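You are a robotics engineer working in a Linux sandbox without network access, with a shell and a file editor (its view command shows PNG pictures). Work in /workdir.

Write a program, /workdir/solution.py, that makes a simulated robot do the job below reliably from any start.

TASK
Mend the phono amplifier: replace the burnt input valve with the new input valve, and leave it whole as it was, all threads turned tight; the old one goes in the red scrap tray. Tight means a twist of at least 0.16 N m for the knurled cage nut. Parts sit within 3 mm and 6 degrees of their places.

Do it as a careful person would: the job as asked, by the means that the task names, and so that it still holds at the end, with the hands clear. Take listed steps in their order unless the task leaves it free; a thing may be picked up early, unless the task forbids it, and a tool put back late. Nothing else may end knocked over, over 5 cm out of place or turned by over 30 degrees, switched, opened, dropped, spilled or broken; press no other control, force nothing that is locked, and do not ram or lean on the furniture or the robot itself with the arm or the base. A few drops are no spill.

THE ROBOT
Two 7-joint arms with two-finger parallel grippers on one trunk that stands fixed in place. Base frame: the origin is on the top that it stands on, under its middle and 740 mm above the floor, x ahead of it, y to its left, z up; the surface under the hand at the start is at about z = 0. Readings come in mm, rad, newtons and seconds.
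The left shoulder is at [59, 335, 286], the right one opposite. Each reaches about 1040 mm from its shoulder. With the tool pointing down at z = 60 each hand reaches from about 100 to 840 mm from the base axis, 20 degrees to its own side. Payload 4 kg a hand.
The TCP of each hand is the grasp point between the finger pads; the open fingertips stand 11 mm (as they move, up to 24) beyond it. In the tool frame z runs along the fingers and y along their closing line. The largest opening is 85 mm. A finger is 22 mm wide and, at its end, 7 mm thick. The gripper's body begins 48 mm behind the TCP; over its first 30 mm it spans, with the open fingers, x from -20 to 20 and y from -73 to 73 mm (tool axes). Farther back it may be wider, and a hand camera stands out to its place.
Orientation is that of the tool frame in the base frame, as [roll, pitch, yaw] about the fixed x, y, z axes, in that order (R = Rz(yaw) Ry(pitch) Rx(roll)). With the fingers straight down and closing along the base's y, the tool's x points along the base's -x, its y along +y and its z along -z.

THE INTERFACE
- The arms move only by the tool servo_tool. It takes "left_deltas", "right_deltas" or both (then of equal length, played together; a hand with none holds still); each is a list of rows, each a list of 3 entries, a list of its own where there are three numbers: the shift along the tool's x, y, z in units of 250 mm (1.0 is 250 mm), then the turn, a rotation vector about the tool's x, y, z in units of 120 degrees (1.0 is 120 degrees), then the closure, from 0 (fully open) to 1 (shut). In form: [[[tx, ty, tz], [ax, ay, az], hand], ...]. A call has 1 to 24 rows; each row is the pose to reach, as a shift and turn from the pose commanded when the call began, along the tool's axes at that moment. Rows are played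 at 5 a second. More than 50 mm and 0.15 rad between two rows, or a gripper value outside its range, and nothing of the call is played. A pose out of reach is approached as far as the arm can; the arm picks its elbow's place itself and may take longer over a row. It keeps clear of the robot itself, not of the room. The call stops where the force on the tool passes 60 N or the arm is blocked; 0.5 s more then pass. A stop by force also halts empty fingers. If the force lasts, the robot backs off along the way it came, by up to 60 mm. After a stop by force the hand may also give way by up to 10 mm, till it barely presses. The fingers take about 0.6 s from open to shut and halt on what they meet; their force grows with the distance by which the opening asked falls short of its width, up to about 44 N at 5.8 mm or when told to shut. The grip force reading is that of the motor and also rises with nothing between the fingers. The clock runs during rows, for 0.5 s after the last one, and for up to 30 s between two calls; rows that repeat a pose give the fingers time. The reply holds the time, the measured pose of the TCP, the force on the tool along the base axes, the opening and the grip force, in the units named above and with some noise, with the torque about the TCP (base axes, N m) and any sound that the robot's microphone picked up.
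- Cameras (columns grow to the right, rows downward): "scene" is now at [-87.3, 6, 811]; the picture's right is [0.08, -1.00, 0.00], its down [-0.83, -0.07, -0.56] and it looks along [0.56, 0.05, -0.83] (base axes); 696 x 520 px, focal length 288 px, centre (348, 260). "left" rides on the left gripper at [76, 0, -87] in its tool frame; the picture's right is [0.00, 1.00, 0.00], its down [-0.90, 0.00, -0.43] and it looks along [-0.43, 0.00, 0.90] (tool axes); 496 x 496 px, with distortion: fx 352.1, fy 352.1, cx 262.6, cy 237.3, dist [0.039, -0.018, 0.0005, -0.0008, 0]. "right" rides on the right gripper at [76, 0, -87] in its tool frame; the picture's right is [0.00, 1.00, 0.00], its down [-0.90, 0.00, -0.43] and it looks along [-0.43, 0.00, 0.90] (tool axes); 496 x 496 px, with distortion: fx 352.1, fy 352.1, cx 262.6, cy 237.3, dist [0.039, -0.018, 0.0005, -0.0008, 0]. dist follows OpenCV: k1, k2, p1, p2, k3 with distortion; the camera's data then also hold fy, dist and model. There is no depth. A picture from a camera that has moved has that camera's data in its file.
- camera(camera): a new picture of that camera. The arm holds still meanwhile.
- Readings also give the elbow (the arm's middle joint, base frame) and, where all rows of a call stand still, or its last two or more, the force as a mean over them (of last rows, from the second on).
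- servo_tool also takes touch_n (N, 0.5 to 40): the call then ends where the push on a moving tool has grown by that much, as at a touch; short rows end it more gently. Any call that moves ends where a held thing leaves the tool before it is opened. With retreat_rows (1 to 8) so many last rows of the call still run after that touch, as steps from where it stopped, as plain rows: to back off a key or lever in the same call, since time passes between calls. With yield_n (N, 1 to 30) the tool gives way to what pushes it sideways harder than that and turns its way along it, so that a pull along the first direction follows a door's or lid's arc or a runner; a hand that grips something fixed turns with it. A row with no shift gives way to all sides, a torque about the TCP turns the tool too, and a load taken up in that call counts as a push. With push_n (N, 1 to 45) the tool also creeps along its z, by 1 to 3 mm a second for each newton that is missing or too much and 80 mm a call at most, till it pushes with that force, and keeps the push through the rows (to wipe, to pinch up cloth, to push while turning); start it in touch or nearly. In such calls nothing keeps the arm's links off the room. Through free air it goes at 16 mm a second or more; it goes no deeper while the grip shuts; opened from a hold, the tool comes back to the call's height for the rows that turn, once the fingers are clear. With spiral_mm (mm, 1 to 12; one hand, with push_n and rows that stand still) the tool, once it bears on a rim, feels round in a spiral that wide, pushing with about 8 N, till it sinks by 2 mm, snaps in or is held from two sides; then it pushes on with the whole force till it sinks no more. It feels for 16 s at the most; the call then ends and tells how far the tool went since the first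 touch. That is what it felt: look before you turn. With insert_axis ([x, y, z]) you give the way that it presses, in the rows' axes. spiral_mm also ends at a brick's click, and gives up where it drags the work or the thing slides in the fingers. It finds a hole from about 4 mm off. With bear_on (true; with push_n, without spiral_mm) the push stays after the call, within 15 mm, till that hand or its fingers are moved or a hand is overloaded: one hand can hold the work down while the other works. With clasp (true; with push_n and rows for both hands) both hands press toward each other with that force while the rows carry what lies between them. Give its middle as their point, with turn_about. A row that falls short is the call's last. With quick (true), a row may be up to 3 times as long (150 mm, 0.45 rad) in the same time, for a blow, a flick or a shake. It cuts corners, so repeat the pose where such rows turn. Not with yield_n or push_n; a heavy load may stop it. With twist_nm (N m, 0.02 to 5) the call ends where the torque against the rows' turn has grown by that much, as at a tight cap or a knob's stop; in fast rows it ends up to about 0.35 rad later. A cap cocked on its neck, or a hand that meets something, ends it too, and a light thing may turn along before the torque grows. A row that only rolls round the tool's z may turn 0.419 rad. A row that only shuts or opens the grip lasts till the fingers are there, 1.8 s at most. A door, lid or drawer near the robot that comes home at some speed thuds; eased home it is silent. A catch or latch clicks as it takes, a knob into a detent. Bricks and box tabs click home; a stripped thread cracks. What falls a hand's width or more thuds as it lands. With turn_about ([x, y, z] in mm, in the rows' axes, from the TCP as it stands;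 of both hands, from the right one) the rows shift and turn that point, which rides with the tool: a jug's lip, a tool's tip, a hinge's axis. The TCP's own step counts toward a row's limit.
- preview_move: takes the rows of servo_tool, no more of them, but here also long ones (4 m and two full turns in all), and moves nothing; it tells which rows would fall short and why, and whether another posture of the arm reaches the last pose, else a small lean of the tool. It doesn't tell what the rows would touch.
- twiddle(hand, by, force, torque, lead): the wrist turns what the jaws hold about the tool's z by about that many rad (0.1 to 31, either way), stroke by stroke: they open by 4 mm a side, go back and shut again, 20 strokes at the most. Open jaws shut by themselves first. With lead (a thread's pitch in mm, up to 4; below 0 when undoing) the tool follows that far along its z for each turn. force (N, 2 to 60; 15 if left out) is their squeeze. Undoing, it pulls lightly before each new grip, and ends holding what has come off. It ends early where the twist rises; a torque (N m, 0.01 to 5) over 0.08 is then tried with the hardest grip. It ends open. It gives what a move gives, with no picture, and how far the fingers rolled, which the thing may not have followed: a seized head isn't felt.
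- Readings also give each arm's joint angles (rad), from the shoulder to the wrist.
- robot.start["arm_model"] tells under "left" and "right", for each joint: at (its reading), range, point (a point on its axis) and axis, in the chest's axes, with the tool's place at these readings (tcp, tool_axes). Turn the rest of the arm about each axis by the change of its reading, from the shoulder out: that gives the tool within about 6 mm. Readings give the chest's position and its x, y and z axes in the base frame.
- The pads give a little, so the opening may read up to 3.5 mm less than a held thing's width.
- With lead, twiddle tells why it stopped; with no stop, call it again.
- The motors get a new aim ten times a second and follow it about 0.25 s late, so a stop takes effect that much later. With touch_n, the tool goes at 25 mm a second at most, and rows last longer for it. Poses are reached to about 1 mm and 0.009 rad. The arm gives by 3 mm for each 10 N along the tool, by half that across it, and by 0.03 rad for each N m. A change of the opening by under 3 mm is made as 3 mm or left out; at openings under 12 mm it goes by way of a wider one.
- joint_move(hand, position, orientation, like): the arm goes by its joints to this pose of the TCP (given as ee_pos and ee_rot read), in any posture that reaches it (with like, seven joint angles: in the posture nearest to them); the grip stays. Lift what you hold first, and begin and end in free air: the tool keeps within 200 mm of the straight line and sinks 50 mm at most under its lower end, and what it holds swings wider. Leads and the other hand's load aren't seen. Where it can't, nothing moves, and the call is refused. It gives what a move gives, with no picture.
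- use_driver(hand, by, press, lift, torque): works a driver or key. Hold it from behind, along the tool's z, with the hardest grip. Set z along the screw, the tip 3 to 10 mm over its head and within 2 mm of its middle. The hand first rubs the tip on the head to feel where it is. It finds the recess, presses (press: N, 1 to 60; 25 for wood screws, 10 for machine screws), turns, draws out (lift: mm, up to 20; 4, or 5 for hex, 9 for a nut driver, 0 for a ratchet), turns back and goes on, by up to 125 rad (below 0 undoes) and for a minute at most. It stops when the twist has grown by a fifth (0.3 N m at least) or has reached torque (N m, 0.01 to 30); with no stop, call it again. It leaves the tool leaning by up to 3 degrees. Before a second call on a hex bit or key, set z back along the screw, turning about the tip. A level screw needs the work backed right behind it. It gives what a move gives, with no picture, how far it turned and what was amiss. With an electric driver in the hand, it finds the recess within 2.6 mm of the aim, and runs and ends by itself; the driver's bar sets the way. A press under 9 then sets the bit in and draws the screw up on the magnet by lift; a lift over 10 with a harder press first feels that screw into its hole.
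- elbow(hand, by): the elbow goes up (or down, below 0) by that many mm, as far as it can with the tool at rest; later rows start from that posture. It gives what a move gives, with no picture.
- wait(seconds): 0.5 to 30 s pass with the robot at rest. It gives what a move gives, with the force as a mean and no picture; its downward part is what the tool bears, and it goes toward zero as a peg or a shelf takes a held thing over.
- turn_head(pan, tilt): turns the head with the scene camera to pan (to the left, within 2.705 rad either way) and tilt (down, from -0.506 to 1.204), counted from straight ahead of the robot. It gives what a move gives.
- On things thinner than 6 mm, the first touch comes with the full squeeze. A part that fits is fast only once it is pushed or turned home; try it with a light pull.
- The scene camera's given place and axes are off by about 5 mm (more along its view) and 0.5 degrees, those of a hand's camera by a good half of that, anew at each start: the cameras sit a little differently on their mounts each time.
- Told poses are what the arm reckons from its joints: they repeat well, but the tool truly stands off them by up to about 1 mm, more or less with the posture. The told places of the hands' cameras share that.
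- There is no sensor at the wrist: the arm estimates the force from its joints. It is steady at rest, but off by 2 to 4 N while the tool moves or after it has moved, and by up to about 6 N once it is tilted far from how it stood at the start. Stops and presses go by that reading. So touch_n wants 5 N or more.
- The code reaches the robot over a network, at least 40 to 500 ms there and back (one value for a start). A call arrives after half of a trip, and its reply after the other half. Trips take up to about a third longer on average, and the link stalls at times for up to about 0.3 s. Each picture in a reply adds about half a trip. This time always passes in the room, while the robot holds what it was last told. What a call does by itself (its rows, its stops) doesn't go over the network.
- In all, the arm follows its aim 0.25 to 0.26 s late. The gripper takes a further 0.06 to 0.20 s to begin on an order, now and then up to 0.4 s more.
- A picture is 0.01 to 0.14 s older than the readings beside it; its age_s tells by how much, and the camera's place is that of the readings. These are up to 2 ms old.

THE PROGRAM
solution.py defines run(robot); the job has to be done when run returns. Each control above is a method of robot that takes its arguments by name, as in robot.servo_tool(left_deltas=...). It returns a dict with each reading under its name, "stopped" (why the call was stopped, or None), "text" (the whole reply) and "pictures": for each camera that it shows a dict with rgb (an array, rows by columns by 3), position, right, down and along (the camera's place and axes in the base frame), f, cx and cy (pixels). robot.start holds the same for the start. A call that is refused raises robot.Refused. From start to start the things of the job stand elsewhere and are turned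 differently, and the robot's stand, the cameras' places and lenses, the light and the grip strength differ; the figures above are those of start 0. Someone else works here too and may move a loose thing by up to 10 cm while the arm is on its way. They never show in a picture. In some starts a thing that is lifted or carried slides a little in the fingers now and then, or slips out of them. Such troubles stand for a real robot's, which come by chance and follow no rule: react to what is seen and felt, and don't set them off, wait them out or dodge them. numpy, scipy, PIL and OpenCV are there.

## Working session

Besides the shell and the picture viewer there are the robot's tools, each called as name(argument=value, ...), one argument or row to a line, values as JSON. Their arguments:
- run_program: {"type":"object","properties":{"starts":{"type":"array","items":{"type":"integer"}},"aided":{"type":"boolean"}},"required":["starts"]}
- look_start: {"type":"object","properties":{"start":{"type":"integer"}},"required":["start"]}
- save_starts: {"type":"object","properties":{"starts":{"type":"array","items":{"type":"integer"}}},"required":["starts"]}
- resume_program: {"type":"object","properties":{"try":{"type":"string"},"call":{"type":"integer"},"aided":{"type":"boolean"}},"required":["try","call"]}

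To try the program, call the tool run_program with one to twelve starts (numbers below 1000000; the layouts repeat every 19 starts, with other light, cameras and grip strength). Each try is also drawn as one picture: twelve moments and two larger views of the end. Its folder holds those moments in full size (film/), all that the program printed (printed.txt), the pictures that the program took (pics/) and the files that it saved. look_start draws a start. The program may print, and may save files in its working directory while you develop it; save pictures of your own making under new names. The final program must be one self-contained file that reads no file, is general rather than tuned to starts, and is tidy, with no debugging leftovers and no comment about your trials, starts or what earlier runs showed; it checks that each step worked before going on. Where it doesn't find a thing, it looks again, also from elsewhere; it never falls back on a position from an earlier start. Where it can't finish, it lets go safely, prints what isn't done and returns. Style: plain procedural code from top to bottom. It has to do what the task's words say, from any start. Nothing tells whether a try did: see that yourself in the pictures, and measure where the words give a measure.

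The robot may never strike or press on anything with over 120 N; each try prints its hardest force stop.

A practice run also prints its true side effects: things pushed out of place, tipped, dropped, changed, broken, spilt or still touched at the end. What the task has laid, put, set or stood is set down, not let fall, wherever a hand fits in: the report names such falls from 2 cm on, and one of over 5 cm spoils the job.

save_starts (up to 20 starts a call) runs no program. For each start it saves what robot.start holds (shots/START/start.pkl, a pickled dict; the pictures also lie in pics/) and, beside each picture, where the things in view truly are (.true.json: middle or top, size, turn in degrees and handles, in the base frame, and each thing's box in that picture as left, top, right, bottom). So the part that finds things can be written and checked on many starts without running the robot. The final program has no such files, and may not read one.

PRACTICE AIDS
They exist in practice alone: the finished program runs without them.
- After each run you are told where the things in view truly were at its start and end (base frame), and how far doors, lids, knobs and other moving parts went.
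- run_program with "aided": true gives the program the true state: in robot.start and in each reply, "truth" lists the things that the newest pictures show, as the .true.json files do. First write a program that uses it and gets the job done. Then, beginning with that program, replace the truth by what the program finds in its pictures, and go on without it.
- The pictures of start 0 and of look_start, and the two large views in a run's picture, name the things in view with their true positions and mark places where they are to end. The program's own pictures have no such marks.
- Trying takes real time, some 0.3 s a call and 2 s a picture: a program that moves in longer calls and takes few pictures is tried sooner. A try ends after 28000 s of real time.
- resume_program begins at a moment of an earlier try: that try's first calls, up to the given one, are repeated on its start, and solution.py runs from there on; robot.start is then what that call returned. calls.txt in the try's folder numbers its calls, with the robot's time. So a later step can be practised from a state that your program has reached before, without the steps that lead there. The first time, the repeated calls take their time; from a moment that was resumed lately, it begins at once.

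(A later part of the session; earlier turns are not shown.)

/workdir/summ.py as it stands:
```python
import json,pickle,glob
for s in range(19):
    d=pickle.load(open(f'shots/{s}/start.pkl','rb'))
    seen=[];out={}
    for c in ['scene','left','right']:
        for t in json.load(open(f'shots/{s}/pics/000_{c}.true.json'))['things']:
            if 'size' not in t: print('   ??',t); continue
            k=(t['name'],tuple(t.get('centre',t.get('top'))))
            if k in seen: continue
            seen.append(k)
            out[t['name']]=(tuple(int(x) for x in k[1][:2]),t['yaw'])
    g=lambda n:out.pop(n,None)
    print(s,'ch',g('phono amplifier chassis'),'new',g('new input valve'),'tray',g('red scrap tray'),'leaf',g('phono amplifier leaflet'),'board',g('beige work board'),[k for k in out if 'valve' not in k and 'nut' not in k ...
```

View /tmp/m1.png

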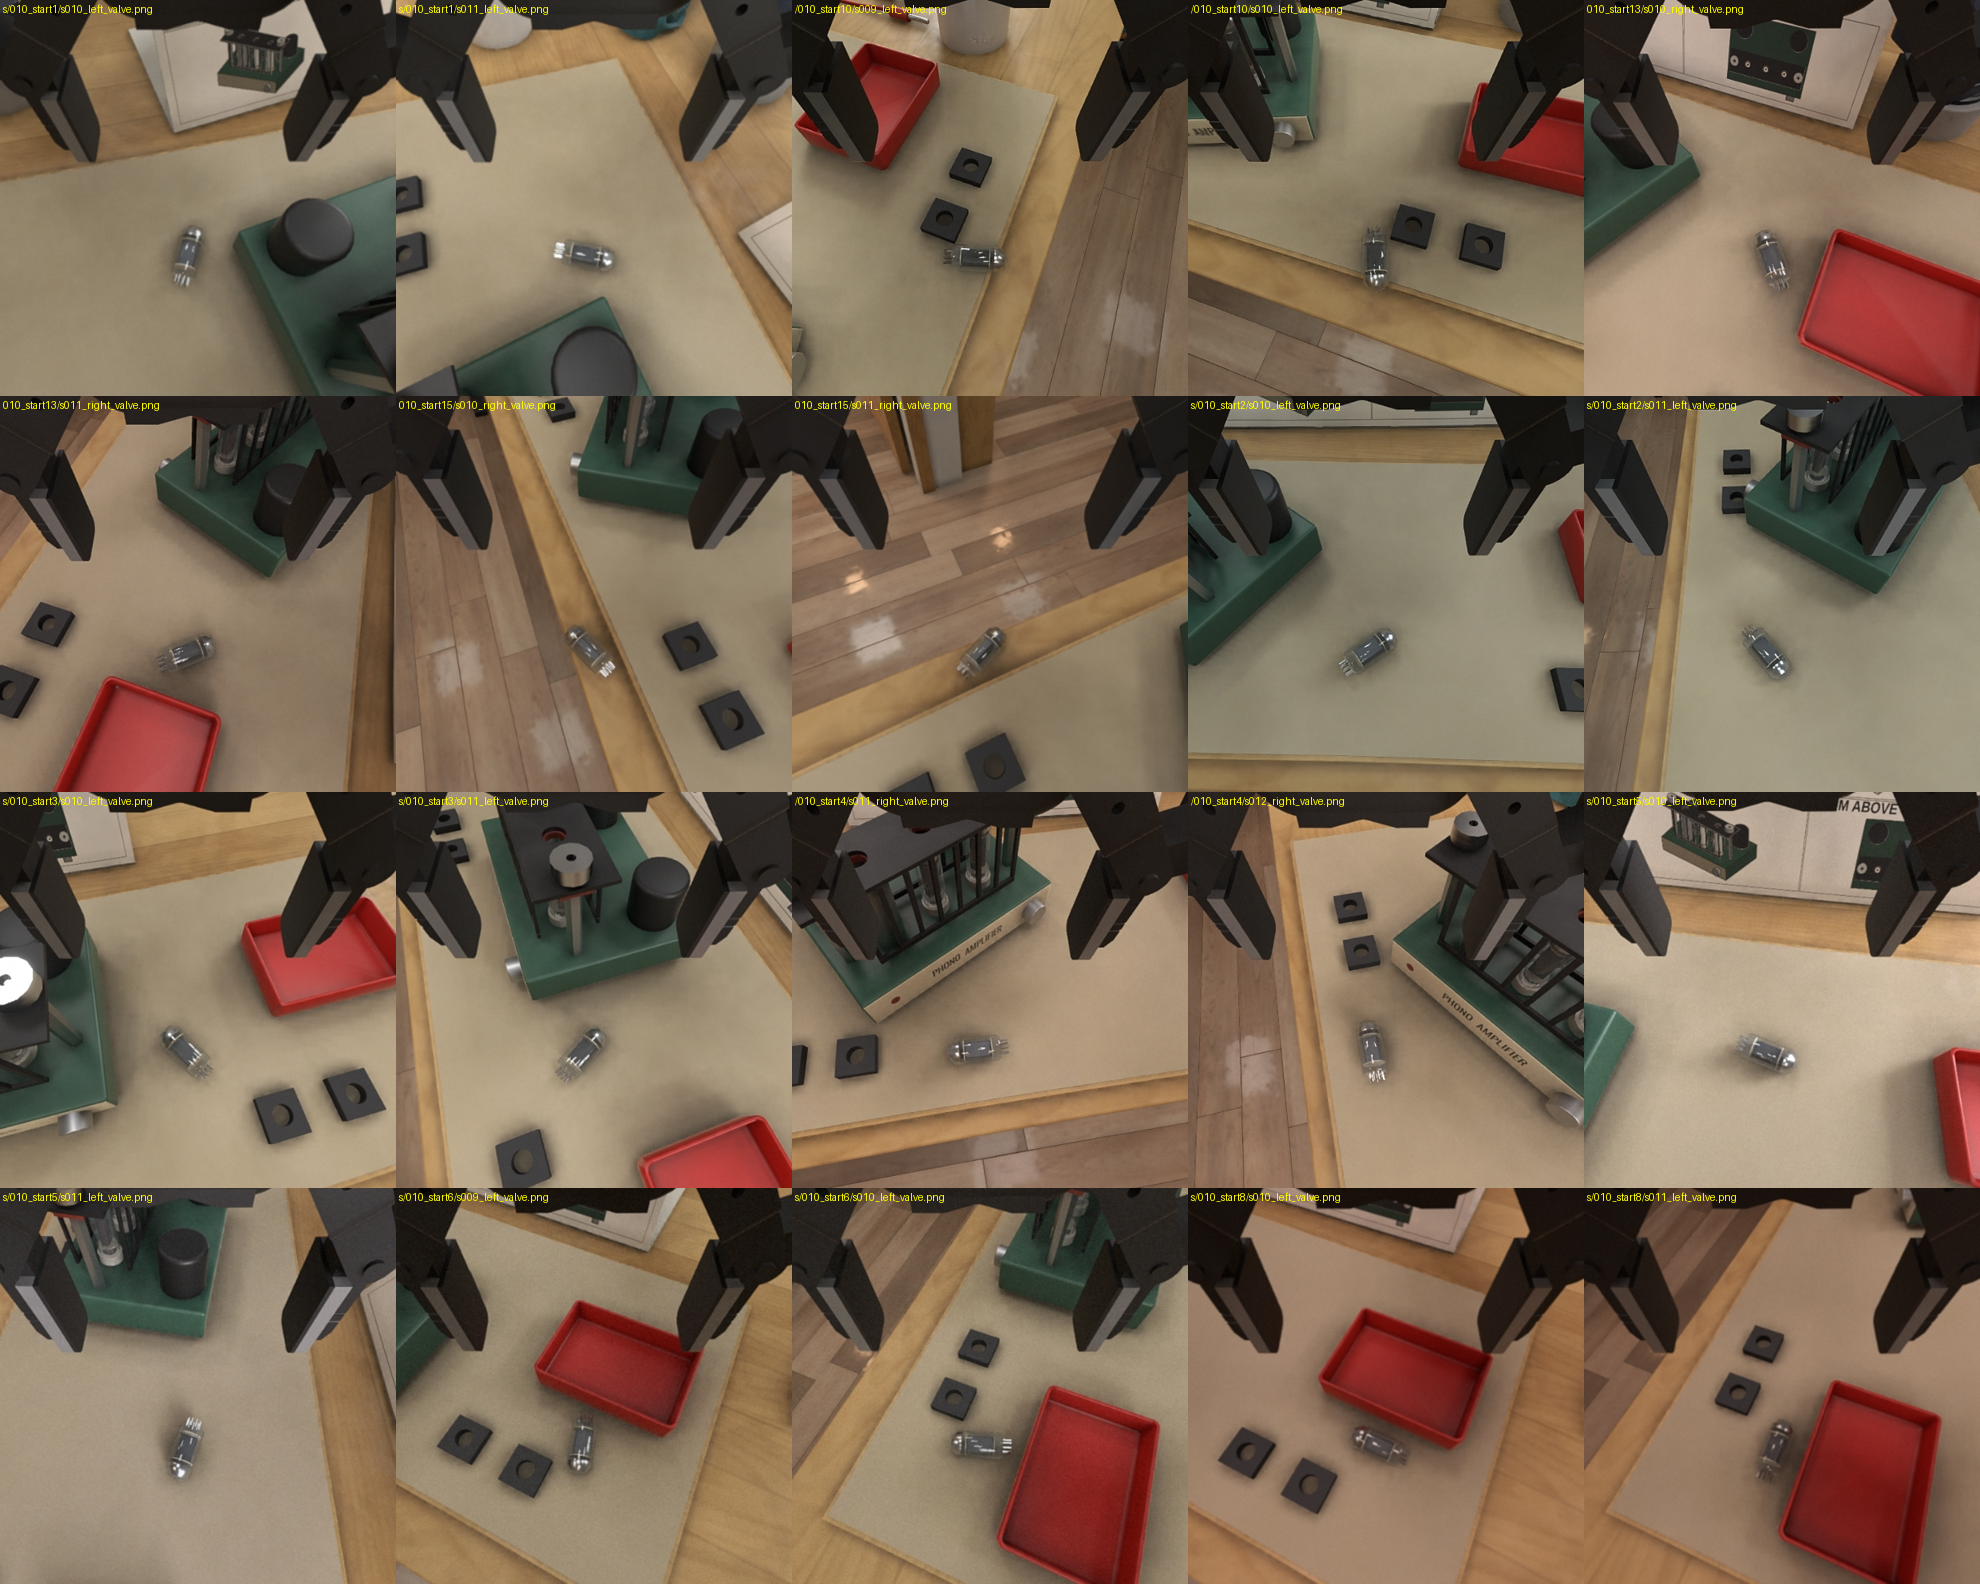

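```bash
cd /workdir; ls; ls dev; cat dev/p1_motion.py; cat dev/dbg.py; cat dev/e2.py; cat dev/mont.py
```

```text
dev
pics
runs
shots
solution.py
start0
summ.py
dbg.py
e1.py
e2.py
lib0.py
mont.py
p1_motion.py
import cv2
import numpy as np
from scipy import ndimage
from scipy.spatial.transform import Rotation

HANDS = ("left", "right")
SHOULDER = {"left": np.array([59.0, 335.0, 286.0]), "right": np.array([59.0, -335.0, 286.0])}
UPPER_ARM, FOREARM, WRIST_TO_TCP = 421.0, 314.0, 309.0
FULL_WIDTH = 85.3
FLIP = np.diag([-1.0, 1.0, -1.0, 1.0])
state = {}


class Trouble(Exception):
    """A step went wrong in a way that a fresh look and another attempt may mend."""


def frame(x=0.0, y=0.0, z=0.0, yaw=0.0, pitch=0.0, roll=0.0):
    (cy, cp, cr), (sy, sp, sr) = np.cos([yaw, pitch, roll]), np.sin([yaw, pitch, roll])
    return np.array([[cy * cp, cy * sp * sr - sy * cr, cy * sp * cr + sy * sr, x],
                     [sy * cp, sy * sp * sr + cy * cr, sy * sp * cr - cy * sr, y],
                     [-sp, cp * sr, cp * cr, z],
                     [0.0, 0.0, 0.0, 1.0]])


def unframe(T):
    return np.array([*T[:3, 3], np.arctan2(T[1, 0], T[0, 0]), -np.arcsin(np.clip(T[2, 0], -1, 1)),
                     np.arctan2(T[2, 1], T[2, 2])])


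def apply(T, points):
    return np.asarray(points, float) @ T[:3, :3].T + T[:3, 3]


def inverse(T):
    return np.linalg.inv(T)


def raised(T, height):
    return frame(z=height) @ T


def at_height(T, z):
    return raised(T, z - T[2, 3])


def wrap(angle):
    return (angle + np.pi) % (2 * np.pi) - np.pi


def gap(A, B):
    """Distance and angle between two poses."""
    cosine = (np.trace(A[:3, :3].T @ B[:3, :3]) - 1) / 2
    return np.linalg.norm(A[:3, 3] - B[:3, 3]), np.arccos(np.clip(cosine, -1, 1))


def call(control, **arguments):
    reply = getattr(state["robot"], control)(**arguments)
    state["reading"] = {**state["reading"], **reply}
    return reply


def reading(hand, name):
    return state["reading"][f"{hand}_{name}"]


def tool(hand):
    roll, pitch, yaw = reading(hand, "ee_rot")
    return frame(*reading(hand, "ee_pos"), yaw, pitch, roll)


def posture(hand, T):
    """Shoulder-to-wrist distance and the three wrist angles, with the elbow on top."""
    along = T[:3, 2]
    reach = T[:3, 3] - WRIST_TO_TCP * along - SHOULDER[hand]
    span, bearing = np.linalg.norm(reach), np.arctan2(reach[1], reach[0])
    bend = np.arccos(np.clip((span ** 2 + FOREARM ** 2 - UPPER_ARM ** 2) / (2 * span * FOREARM), -1, 1))
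    slope = np.arcsin(reach[2] / span) - bend
    fore = np.array([np.cos(slope) * np.cos(bearing), np.cos(slope) * np.sin(bearing), np.sin(slope)])
    hinge = np.array([-np.sin(bearing), np.cos(bearing), 0.0])
    pivot = np.cross(fore, along)
    return (span, np.arctan2(np.cross(hinge, pivot) @ fore, hinge @ pivot), np.arccos(np.clip(fore @ along, -1, 1)),
            np.arctan2(pivot @ T[:3, 0], -pivot @ T[:3, 1]))


def ease(hand, T):
    """How far a pose is from the arm's limits: below 0 out of reach, 1 comfortable."""
    span, q5, q6, q7 = posture(hand, T)
    return min(1.0, (span - 255) / 60, (724 - span) / 70, (1.9 - abs(q5)) / 0.5, (1.95 - q6) / 0.3,
               (q6 - 0.15) / 0.2, (2.8 - abs(q7)) / 0.8)


def wrist_roll(hand):
    """The last joint's angle, counted anticlockwise from above for a tool that points down."""
    model = state["robot"].start["arm_model"][hand]
    return -np.sign(np.dot(model["axis"][6], model["tool_axes"][2])) * reading(hand, "joint angles")[6]


def bearing_of(hand, T):
    offset = T[:3, 3] - WRIST_TO_TCP * T[:3, 2] - SHOULDER[hand]
    return np.arctan2(offset[1], offset[0])


def closure(width):
    return float(np.clip(1 - width / FULL_WIDTH, 0, 1))


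def row(D, hand):
    turn = Rotation.from_matrix(D[:3, :3]).as_rotvec()
    return [(D[:3, 3] / 250).tolist(), (turn / np.radians(120)).tolist(), state["closure"][hand]]


def play(hand, steps, **options):
    """Plays poses given in the tool's present frame."""
    return call("servo_tool", **{f"{hand}_deltas": [row(D, hand) for D in steps]}, **options)


def move(hand, goal, stride=45.0, **options):
    """Goes straight to a pose, turning the way round that keeps the wrist inside its range."""
    for _ in range(6):
        here = tool(hand)
        a, b = unframe(here @ FLIP), unframe(goal @ FLIP)
        change = b - a
        roll_change = posture(hand, goal)[3] - wrist_roll(hand)
        expected = roll_change + bearing_of(hand, goal) - bearing_of(hand, here)
        near = gap(here, goal)[0] < 100 and gap(here, goal)[1] < 0.05
        change[3] = wrap(change[3]) if near else expected + wrap(change[3] - expected)
        count = int(max(np.linalg.norm(change[:3]) / stride, np.abs(change[3:]).sum() / 0.14)) + 1
        steps = [inverse(here) @ frame(*(a + change * (i + 1) / count)) @ FLIP for i in range(min(count, 24))]
        reply = play(hand, steps, **options)
        if count <= 24 or reply["stopped"]:
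            break
    return reply


def settle(hand, goal, tolerance=0.3, tries=5, **options):
    """Moves to a pose and corrects what is left over."""
    for _ in range(tries):
        distance, angle = gap(tool(hand), goal)
        if distance < tolerance and angle < tolerance / 100:
            break
        if move(hand, goal, **options)["stopped"]:
            break
    return gap(tool(hand), goal)[0]


def set_jaws(hand, width):
    state["closure"][hand] = closure(width)
    play(hand, [np.eye(4)])
    return reading(hand, "width")


def tip_reach(width):
    """How far the fingertips stand beyond the TCP at an opening."""
    return float(np.interp(width, [0, 20, 30, 40, 54, 60, 85], [24.3, 24.2, 23.5, 22.4, 20.2, 18.9, 11.0]))


import pickle, time
DBG={'n':0,'log':open('log.txt','w')}
def log(*a):
    print(*a,file=DBG['log'],flush=True)
def r1(v): return np.round(np.asarray(v,float),1).tolist()
def show(h,tag=''):
    r=state['reading']; u=unframe(tool(h)@FLIP)
    ex=[l for l in r['text'].split('\n') if l and not l.startswith(('left_','right_','clock','chest','head pan')) and 'joints allow' not in l]
    log(tag,'t%.1f'%r['clock'],h[0],r1(u[:3]),r1(np.degrees(u[3:])),'F',r[h+'_force'],'T',r[h+'_wrist_torque'],'w',r[h+'_width'],'gf',r[h+'_gripper_force'],'q',np.round(r[h+'_joint angles'][2:],2).tolist(),[e[:200] for e in ex] or '')
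def snap(c,tag=''):
    r=call('camera',camera=c); P=r['pictures'][c]; DBG['n']+=1
    nm='s%03d_%s_%s'%(DBG['n'],c,tag)
    cv2.imwrite(nm+'.png',P['rgb'][:,:,::-1])
    pickle.dump({'pic':{k:v for k,v in P.items() if k!='rgb'},'r':{k:v for k,v in r.items() if k!='pictures'}},open(nm+'.pkl','wb'))
    return P
def truth(name):
    return [t for t in state['reading'].get('truth',[]) if name in t['name'] and 'centre' in t]
def tr(*names):
    for n in names:
        for t in truth(n): log('    TRUE',t['name'],t['centre'],t.get('yaw'),t.get('tilt'),t.get('foot_top_z'))
def init(robot):
    state.update(robot=robot,reading=dict(robot.start),closure={h:closure(robot.start[h+'_width']-(4 if robot.start[h+'_gripper_force']>5 else 0)) for h in HANDS})
def TD(x,y,z,yaw=0,pitch=0): return frame(x,y,z,yaw,pitch)@FLIP
def home(h):
    s=1 if h=='left' else -1
    move(h,at_height(tool(h),max(tool(h)[2,3],380)))
    move(h,TD(290,s*590,400,s*np.radians(48)+np.pi)); 
def run(robot):
    init(robot); t0=time.time()
    T={}
    def upd():
        for t in state['reading'].get('truth',[]):
            if 'centre' in t and 'yaw' in t: T[t['name']]=t
    upd()
    for h in HANDS:
        home(h); show(h,'home')
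    call('turn_head',pan=0.0,tilt=1.0)
    snap('scene','home'); upd()
    F=lambda n,z=0: frame(*T[n]['centre'][:2],z,np.radians(T[n]['yaw']))
    A=F('valve cage')
    h=max(HANDS,key=lambda h:min(ease(h,TD(*apply(A,[u,0,z]),bearing_of(h,A@FLIP)+np.pi)) for u in(-88,88) for z in (150,240))+0.01*(h=='left'))
    def view(h,P,z,yaw,tag):
        G=frame(P[0],P[1],z,yaw)@frame(76-0.27*(z+87-P[2]))@FLIP
        if ease(h,G)<0: log('skip',tag,posture(h,G)); return
        if gap(tool(h),G)[0]>150: move(h,at_height(tool(h),max(z,tool(h)[2,3]))); move(h,at_height(G,max(z,tool(h)[2,3])))
        move(h,G); show(h,tag); log('   ',np.round(posture(h,G),2)); snap(h,tag); upd()
    c=apply(A,[0,0,128]); ya=np.radians(T['valve cage']['yaw'])
    ys=sorted([ya+k*np.pi/2 for k in range(4)],key=lambda y:posture(h,TD(c[0],c[1],220,y))[3])
    view(h,c,300,ys[1],'amphigh')
    for y in ys: view(h,c,180 if abs(np.sin(y-ya))<0.5 else 235,y,'amp')
    B=F('beige work board')
    for u in (-230,0,230):
        P=apply(B,[u,0,11])
        view(h,P,310,bearing_of(h,TD(*P))+np.pi,'survey')
    if 'new input valve' in T:
        P=np.array(T['new input valve']['centre'])
        h2=max(HANDS,key=lambda k:ease(k,TD(P[0],P[1],150,bearing_of(k,TD(*P))+np.pi))+0.5*(k==h))
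        if h2!=h: home(h)
        b=bearing_of(h2,TD(*P))+np.pi
        view(h2,P,300,b,'valvehigh')
        view(h2,P,160,b,'valve')
        view(h2,P,160,b+1.5,'valve')
import sys,glob
from PIL import Image, ImageDraw
# mont.py cols scale rot files...
cols=int(sys.argv[1]);sc=float(sys.argv[2]);rot=int(sys.argv[3]);fs=sys.argv[4:]
ims=[Image.open(f).convert('RGB') for f in fs]
w=int(max(i.width for i in ims)*sc);h=int(max(i.height for i in ims)*sc)
W=Image.new('RGB',(w*cols,h*((len(ims)+cols-1)//cols)))
for k,i in enumerate(ims):
    i=i.rotate(rot).resize((int(i.width*sc),int(i.height*sc)),Image.BICUBIC)
    ImageDraw.Draw(i).text((3,3),fs[k][-32:],fill=(255,255,0))
    W.paste(i,(w*(k%cols),h*(k//cols)))
W.save('/tmp/m.png')
```

```bash
cd /workdir; ls runs; ls runs/010_start1; ls runs/007_start0 runs/007_start0/pics | head -80; python summ.py | head -60
```

```text
002_start0
003_start0
004_start0
005_start0
006_start0
007_start0
008_start0
009_start1
009_start10
009_start2
009_start3
009_start4
009_start5
010_start1
010_start10
010_start13
010_start15
010_start16
010_start2
010_start3
010_start4
010_start5
010_start6
010_start8
010_start9
calls.txt
film
film.png
log.txt
pics
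printed.txt
s001_scene_home.pkl
s001_scene_home.png
s002_left_amphigh.pkl
s002_left_amphigh.png
s003_left_amp.pkl
s003_left_amp.png
s004_left_amp.pkl
s004_left_amp.png
s005_left_amp.pkl
s005_left_amp.png
s006_left_survey.pkl
s006_left_survey.png
s007_left_survey.pkl
s007_left_survey.png
s008_left_survey.pkl
s008_left_survey.png
s009_left_valvehigh.pkl
s009_left_valvehigh.png
s010_left_valve.pkl
s010_left_valve.png
s011_left_valve.pkl
s011_left_valve.png
solution.py
runs/007_start0:
calls.txt
film
film.png
pics
printed.txt
solution.py

runs/007_start0/pics:
202_right.json
202_right.png
210_right.json
210_right.png
218_right.json
218_right.png
226_right.json
226_right.png
235_right.json
235_right.png
246_right.json
246_right.png
248_right.json
248_right.png
254_right.json
254_right.png
257_right.json
257_right.png
0 ch ((448, -60), 63.0) new ((574, 61), 63.0) tray ((606, 166), 44.0) leaf ((296, 240), 44.0) board ((429, -25), 44.0) ['synth lead plug'] L [423, 178, 327] R [325, -188, 381]
1 ch ((460, -13), 52.0) new ((305, -73), -163.0) tray ((599, 173), 44.0) leaf ((273, 266), 51.0) board ((422, -18), 44.0) [] L [344, 151, 391] R [410, -207, 385]
2 ch ((301, -133), 8.0) new ((501, -75), 173.0) tray ((611, 173), 46.0) leaf ((200, 203), 48.0) board ((440, -23), 46.0) [] L [456, 58, 372] R [373, -334, 372]
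3 ch ((526, 36), 89.0) new ((570, 198), -60.0) tray ((515, 346), 90.0) leaf ((219, -6), 88.0) board ((530, 86), 90.0) [] L [319, 197, 410] R [370, -69, 351]
4 ch ((458, -110), 165.0) new ((544, 15), 42.0) tray ((220, 158), 134.0) leaf ((185, -208), 130.0) board ((413, -17), 134.0) [] L [369, 72, 345] R [331, -176, 423]
5 ch ((305, -158), 37.0) new ((428, 42), 120.0) tray ((590, 164), 44.0) leaf None board ((414, -28), 44.0) [] L [543, -7, 332] R [499, -335, 332]
6 ch ((451, -45), 45.0) new ((660, 135), 64.0) tray ((600, 191), 45.0) leaf ((228, 215), 45.0) board ((428, -5), 45.0) [] L [358, 112, 404] R [351, -134, 419]
7 ch ((356, -115), 2.0) new ((502, 4), -23.0) tray ((595, 156), 44.0) leaf ((306, 270), 43.0) board ((417, -35), 44.0) [] L [365, 90, 372] R [499, -442, 324]
8 ch ((294, -135), 69.0) new ((656, 142), 137.0) tray ((602, 186), 46.0) leaf ((236, 219), 48.0) board ((433, -12), 46.0) [] L [454, 67, 379] R [312, -210, 406]
9 ch ((565, 0), 73.0) new ((597, 329), 88.0) tray ((499, 319), 92.0) leaf ((203, -10), 90.0) board ((521, 60), 92.0) [] L [416, 194, 328] R [350, -138, 398]
10 ch ((424, -26), 156.0) new ((356, 216), 156.0) tray ((164, 179), 136.0) leaf ((225, -250), 135.0) board ((363, 10), 136.0) [] L [337, 166, 397] R [349, -140, 424]
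   ?? {'name': 'band t-shirt', 'centre': [252.0, -407.0, 39.0], 'corners': [[172.0, -395.0, 46.0], [227.0, -495.0, 70.0], [369.0, -403.0, 2.0], [280.0, -300.0, 2.0]], 'top_z': 127.0, 'own_corners': [[189.0, -433.0, 1.0], [239.0, -386.0, 1.0], [351.0, -423.0, 1.0], [272.0, -448.0, 1.0]], 'lies_open': 0.15, 'neck': [270.0, -427.0, 73.0], 'box': [529, 328, 646, 413]}
   ?? {'name': 'band t-shirt', 'centre': [252.0, -407.0, 39.0], 'corners': [[172.0, -395.0, 46.0], [227.0, -495.0, 70.0], [369.0, -403.0, 2.0], [280.0, -300.0, 2.0]], 'top_z': 127.0, 'own_corners': [[189.0, -433.0, 1.0], [239.0, -386.0, 1.0], [351.0, -423.0, 1.0], [272.0, -448.0, 1.0]], 'lies_open': 0.15, 'neck': [270.0, -427.0, 73.0]}
   ?? {'name': 'band t-shirt', 'centre': [252.0, -407.0, 39.0], 'corners': [[172.0, -395.0, 46.0], [227.0, -495.0, 70.0], [369.0, -403.0, 2.0], [280.0, -300.0, 2.0]], 'top_z': 127.0, 'own_corners': [[189.0, -433.0, 1.0], [239.0, -386.0, 1.0], [351.0, -423.0, 1.0], [272.0, -448.0, 1.0]], 'lies_open': 0.15, 'neck': [270.0, -427.0, 73.0], 'box': [-2, -27, 84, 73]}
11 ch ((510, 11), 103.0) new ((673, 278), 125.0) tray ((502, 294), 90.0) leaf ((197, 5), 90.0) board ((515, 33), 90.0) [] L [339, 160, 411] R [440, -133, 339]
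   ?? {'name': 'band t-shirt', 'centre': [537.0, -534.0, 39.0], 'corners': [[472.0, -581.0, 46.0], [581.0, -614.0, 70.0], [617.0, -448.0, 2.0], [481.0, -438.0, 2.0]], 'top_z': 127.0, 'own_corners': [[511.0, -597.0, 1.0], [513.0, -528.0, 1.0], [618.0, -475.0, 1.0], [580.0, -549.0, 1.0]], 'lies_open': 0.15, 'neck': [564.0, -535.0, 73.0], 'box': [504, 197, 591, 248]}
   ?? {'name': 'band t-shirt', 'centre': [537.0, -534.0, 39.0], 'corners': [[472.0, -581.0, 46.0], [581.0, -614.0, 70.0], [617.0, -448.0, 2.0], [481.0, -438.0, 2.0]], 'top_z': 127.0, 'own_corners': [[511.0, -597.0, 1.0], [513.0, -528.0, 1.0], [618.0, -475.0, 1.0], [580.0, -549.0, 1.0]], 'lies_open': 0.15, 'neck': [564.0, -535.0, 73.0]}
   ?? {'name': 'band t-shirt', 'centre': [537.0, -534.0, 39.0], 'corners': [[472.0, -581.0, 46.0], [581.0, -614.0, 70.0], [617.0, -448.0, 2.0], [481.0, -438.0, 2.0]], 'top_z': 127.0, 'own_corners': [[511.0, -597.0, 1.0], [513.0, -528.0, 1.0], [618.0, -475.0, 1.0], [580.0, -549.0, 1.0]], 'lies_open': 0.15, 'neck': [564.0, -535.0, 73.0], 'box': [-1, 127, 137, 279]}
12 ch ((459, -60), 168.0) new ((431, 134), 160.0) tray ((208, 166), 133.0) leaf ((221, -249), 135.0) board ((396, -14), 133.0) [] L [425, 173, 325] R [474, -265, 324]
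13 ch ((381, -66), 112.0) new ((236, 103), -4.0) tray ((166, 180), 135.0) leaf ((183, -216), 137.0) board ((361, 7), 135.0) [] L [358, 116, 423] R [316, -204, 415]
14 ch ((343, -121), 8.0) new ((604, -96), 128.0) tray ((601, 177), 45.0) leaf ((293, 271), 39.0) board ((427, -17), 45.0) [] L [456, 51, 413] R [415, -351, 406]
15 ch ((395, -80), 12.0) new ((657, -44), 159.0) tray ((594, 179), 46.0) leaf ((285, 278), 41.0) board ((425, -20), 46.0) [] L [359, 110, 409] R [498, -335, 244]
16 ch ((455, -86), 39.0) new ((686, 17), -149.0) tray ((607, 176), 46.0) leaf ((268, 248), 53.0) board ((438, -21), 46.0) [] L [431, 157, 344] R [329, -181, 421]
17 ch ((461, -64), 55.0) new ((629, 89), 89.0) tray ((596, 172), 47.0) leaf ((229, 243), 42.0) board ((429, -27), 47.0) [] L [366, 85, 363] R [499, -334, 364]
18 ch ((287, -113), 65.0) new ((477, 14), -59.0) tray ((610, 174), 44.0) leaf ((214, 204), 35.0) board ((434, -18), 44.0) [] L [362, 101, 365] R [450, -304, 318]
```

```bash
cd /workdir; python dev/mont.py 3 0.95 0 runs/010_start{1,3,4,8,10,15}/s001_scene_home.png
```

```text
(no output)
```

View /tmp/m.png

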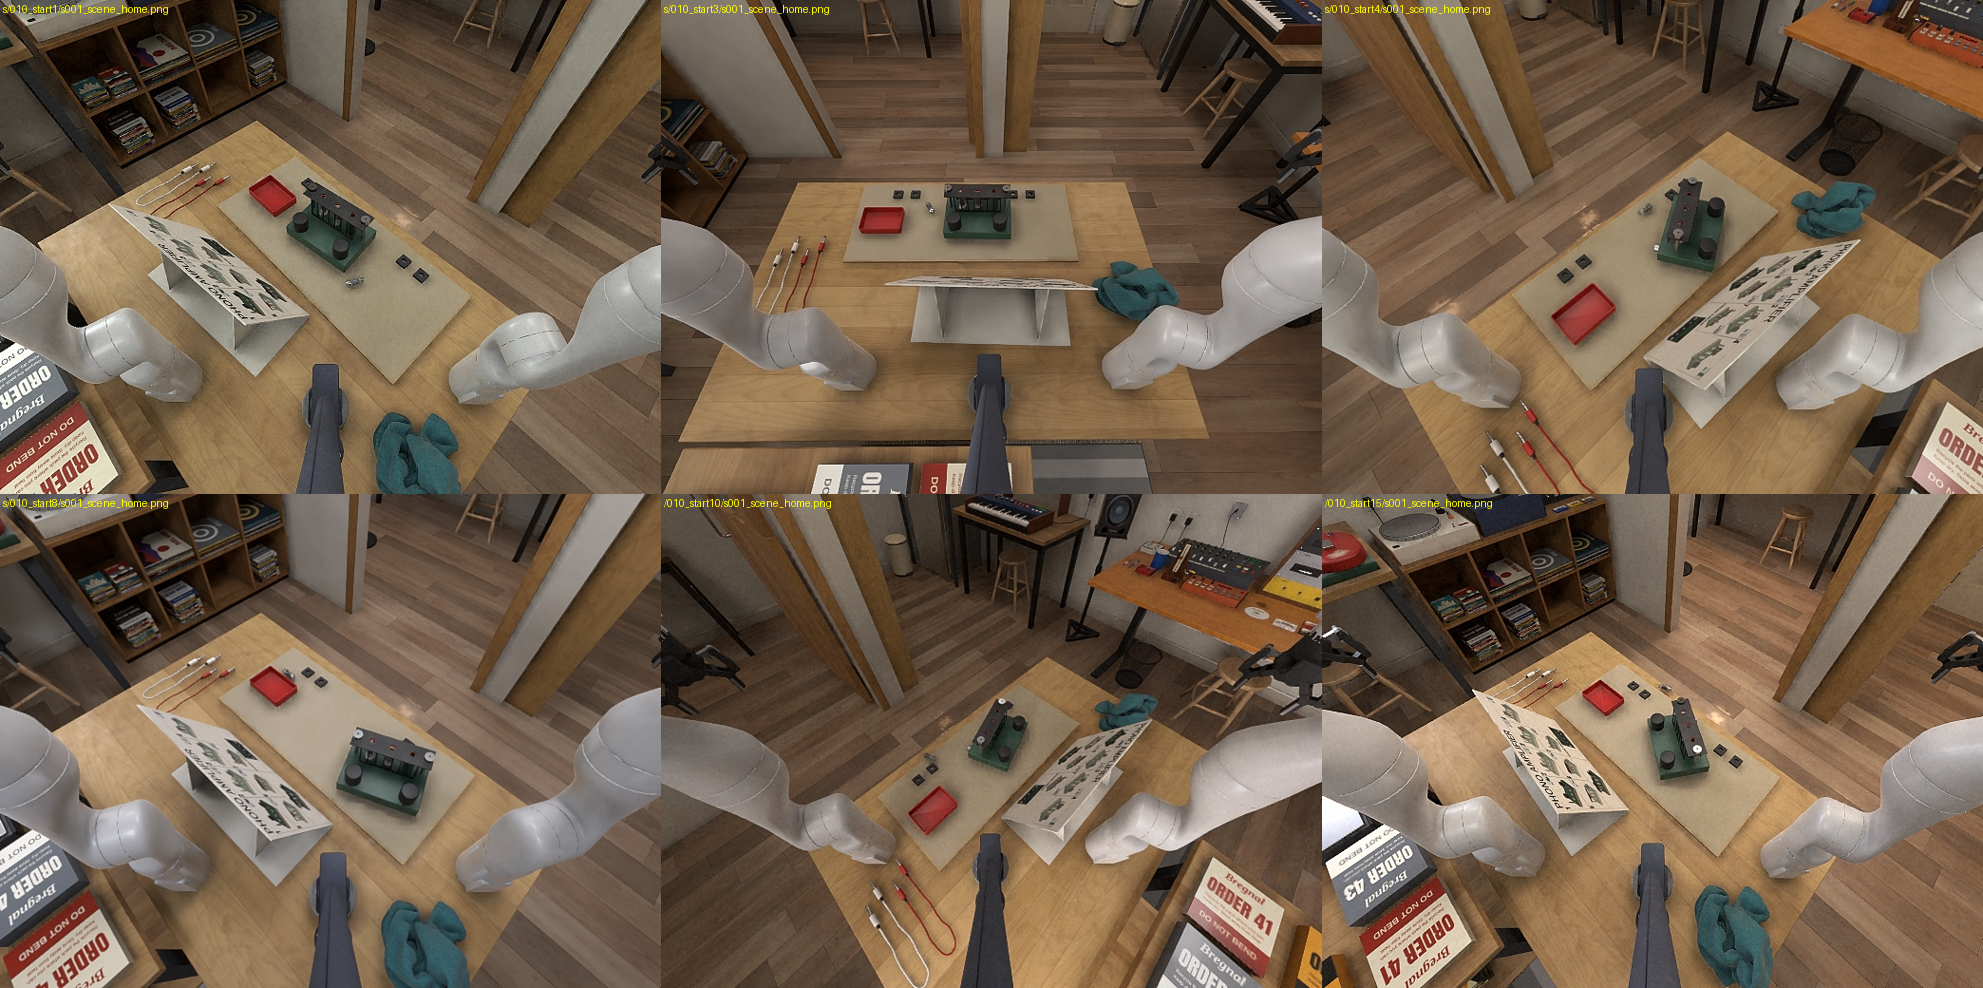

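```bash
cd /workdir; python dev/mont.py 4 1 180 runs/010_start1/s00[2-9]*.png runs/010_start1/s01*.png; cat runs/010_start1/log.txt | cut -c1-200 | head -30; python - <<'E'
import pickle
d=pickle.load(open('/workdir/runs/010_start1/s003_left_amp.pkl','rb'))
print(d['pic'])
for t in d['r']['truth']: print(t)
E
```

```text
home t7.9 l [290.7, 589.7, 401.0] [-132.1, 0.1, 0.0] F [-1.3, 0.7, -1.4] T [0.01, 0.0, 0.02] w 85.0 gf 0.1 q [0.29, 1.48, -0.02, 1.58, 0.04] 
home t15.8 r [290.6, -589.5, 399.9] [132.1, 0.5, -0.2] F [0.3, 1.6, 1.0] T [-0.15, -0.01, -0.09] w 85.0 gf 0.0 q [-0.62, 1.47, 0.06, 1.58, -0.05] 
amphigh t24.7 l [481.4, -22.5, 301.2] [52.3, -0.0, -0.1] F [-1.4, -0.5, 0.1] T [0.17, -0.1, -0.08] w 85.0 gf 0.6 q [-0.59, 1.03, 0.35, 1.53, 1.31] 
    [640.81   0.     1.5   -1.53]
skip amp (np.float64(632.3391459828554), np.float64(0.0), np.float64(1.3624923833873408), np.float64(-3.0942907938367443))
amp t26.2 l [501.3, 3.3, 179.1] [51.7, 0.1, -0.0] F [-1.8, -0.4, -2.7] T [0.04, -0.19, -0.03] w 85.0 gf 0.1 q [-0.56, 1.3, 0.39, 1.21, 1.32] 
    [589.23   0.     1.16  -1.59]
amp t29.6 l [459.8, -12.4, 236.0] [141.8, -0.1, 0.0] F [-1.0, 0.2, -1.6] T [0.0, -0.05, -0.13] w 85.0 gf 0.0 q [-0.2, 1.3, 0.11, 1.27, -0.13] 
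    [ 5.8958e+02 -0.0000e+00  1.2700e+00  5.0000e-02]
amp t32.9 l [454.2, -58.1, 179.3] [-127.8, -0.1, -0.2] F [-1.1, 1.6, -1.6] T [-0.25, -0.05, 0.0] w 85.0 gf 0.2 q [0.18, 1.3, -0.13, 1.17, -1.59] 
    [592.79   0.     1.17   1.69]
survey t39.1 l [267.0, -203.8, 310.5] [110.8, 0.3, 0.0] F [-2.0, 0.5, -1.4] T [0.06, -0.2, -0.07] w 85.0 gf 0.0 q [-0.28, 0.9, 0.18, 1.58, -0.09] 
    [666.83   0.     1.59  -0.  ]
survey t42.8 l [442.5, -37.6, 309.9] [135.8, 0.1, -0.2] F [-1.8, -0.1, -2.5] T [0.11, -0.18, -0.01] w 85.0 gf 0.1 q [-0.17, 1.11, 0.09, 1.48, -0.06] 
    [629.79   0.     1.49  -0.  ]
survey t46.6 l [613.5, 131.3, 311.3] [160.2, -0.0, -0.1] F [-1.7, 0.3, -1.3] T [0.03, -0.1, -0.07] w 85.0 gf 0.1 q [-0.04, 0.81, 0.03, 1.62, -0.01] 
    [678.26   0.     1.62  -0.  ]
valvehigh t52.4 l [316.3, -92.5, 299.4] [121.0, -0.2, 0.3] F [-0.5, -1.0, -1.5] T [0.19, 0.06, 0.01] w 85.0 gf 0.2 q [-0.28, 1.28, 0.12, 1.41, -0.09] 
    [594.62  -0.     1.4   -0.  ]
valve t54.1 l [297.2, -60.2, 160.4] [121.4, 0.2, 0.1] F [-0.5, 0.4, -2.1] T [-0.1, -0.1, -0.03] w 85.0 gf 0.0 q [-0.27, 1.7, 0.16, 0.95, -0.14] 
    [496.41   0.     0.95  -0.  ]
valve t57.2 l [291.5, -80.2, 159.3] [-153.0, 0.2, -0.2] F [-0.3, 1.7, -1.7] T [-0.27, 0.13, -0.04] w 85.0 gf 0.1 q [0.12, 1.65, -0.07, 0.97, -1.47] 
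    [509.59   0.     0.97   1.53]
{'position': array([453.8, -55.8, 266. ]), 'right': array([-7.856e-01,  6.189e-01,  3.000e-04]), 'down': array([0.5594, 0.7099, 0.428 ]), 'along': array([ 0.2646,  0.3363, -0.9038]), 'f': 352.1, 'cx': 262.6, 'cy': 237.3, 'fy': 352.1, 'dist': array([ 0.039 , -0.018 ,  0.0005, -0.0008,  0.    ]), 'model': 'radial', 'age_s': 0.018}
{'name': 'phono amplifier chassis', 'centre': [460.0, -13.0, 74.0], 'size': [210.0, 162.0, 126.0], 'yaw': 52.0, 'tilt': 0, 'foot_top_z': [11.0, 137.0]}
{'name': 'valve retainer bar', 'centre': [478.0, -27.0, 119.0], 'size': [196.0, 26.0, 12.0], 'yaw': 52.0, 'tilt': 0, 'foot_top_z': [113.0, 125.0]}
{'name': 'valve cage', 'centre': [478.0, -27.0, 93.0], 'size': [200.0, 54.0, 69.0], 'yaw': 52.0, 'tilt': 0, 'foot_top_z': [59.0, 128.0]}
{'name': 'output valve', 'centre': [477.0, -27.0, 87.0], 'size': [21.0, 20.0, 64.0], 'yaw': 52.0, 'tilt': 0, 'foot_top_z': [55.0, 118.0]}
{'name': 'output valve', 'centre': [508.0, 12.0, 87.0], 'size': [21.0, 20.0, 64.0], 'yaw': 52.0, 'tilt': 0, 'foot_top_z': [55.0, 118.0]}
{'name': 'new input valve', 'centre': [305.0, -73.0, 21.0], 'size': [21.0, 20.0, 52.0], 'yaw': -163.0, 'tilt': 92, 'foot_top_z': [8.0, 34.0]}
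{'name': 'valve shield', 'centre': [447.0, -66.0, 85.0], 'size': [30.0, 30.0, 64.0], 'yaw': 52.0, 'tilt': 0, 'foot_top_z': [53.0, 117.0]}
{'name': 'knurled cage nut', 'centre': [423.0, -96.0, 134.0], 'size': [24.0, 24.0, 12.0], 'yaw': 52.0, 'tilt': 0, 'foot_top_z': [128.0, 140.0]}
{'name': 'knurled cage nut', 'centre': [532.0, 42.0, 134.0], 'size': [24.0, 24.0, 12.0], 'yaw': 52.0, 'tilt': 0, 'foot_top_z': [128.0, 140.0]}
{'name': 'burnt input valve', 'centre': [447.0, -66.0, 81.0], 'size': [21.0, 20.0, 52.0], 'yaw': 52.0, 'tilt': 0, 'foot_top_z': [55.0, 107.0]}
{'name': 'red scrap tray', 'top': [599.0, 173.0, 15.0], 'size': [120.0, 80.0], 'yaw': 44.0}
{'name': 'beige work board', 'centre': [422.0, -18.0, 10.0], 'size': [720.0, 320.0, 20.0], 'yaw': 44.0, 'tilt': 0, 'foot_top_z': [0.0, 20.0]}
{'name': 'scrap tray', 'centre': [599.0, 173.0, 25.0], 'size': [130.0, 90.0, 28.0], 'yaw': 44.0, 'tilt': 0, 'foot_top_z': [11.0, 39.0]}
{'name': 'phono amplifier leaflet', 'centre': [273.0, 266.0, 133.0], 'size': [420.0, 193.0, 265.0], 'yaw': 51.0, 'tilt': 0, 'foot_top_z': [0.0, 265.0]}
{'name': 'synth lead plug', 'centre': [678.0, 349.0, 7.0], 'size': [14.0, 14.0, 68.0], 'yaw': 45.0, 'tilt': 90, 'foot_top_z': [0.0, 14.0]}
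```

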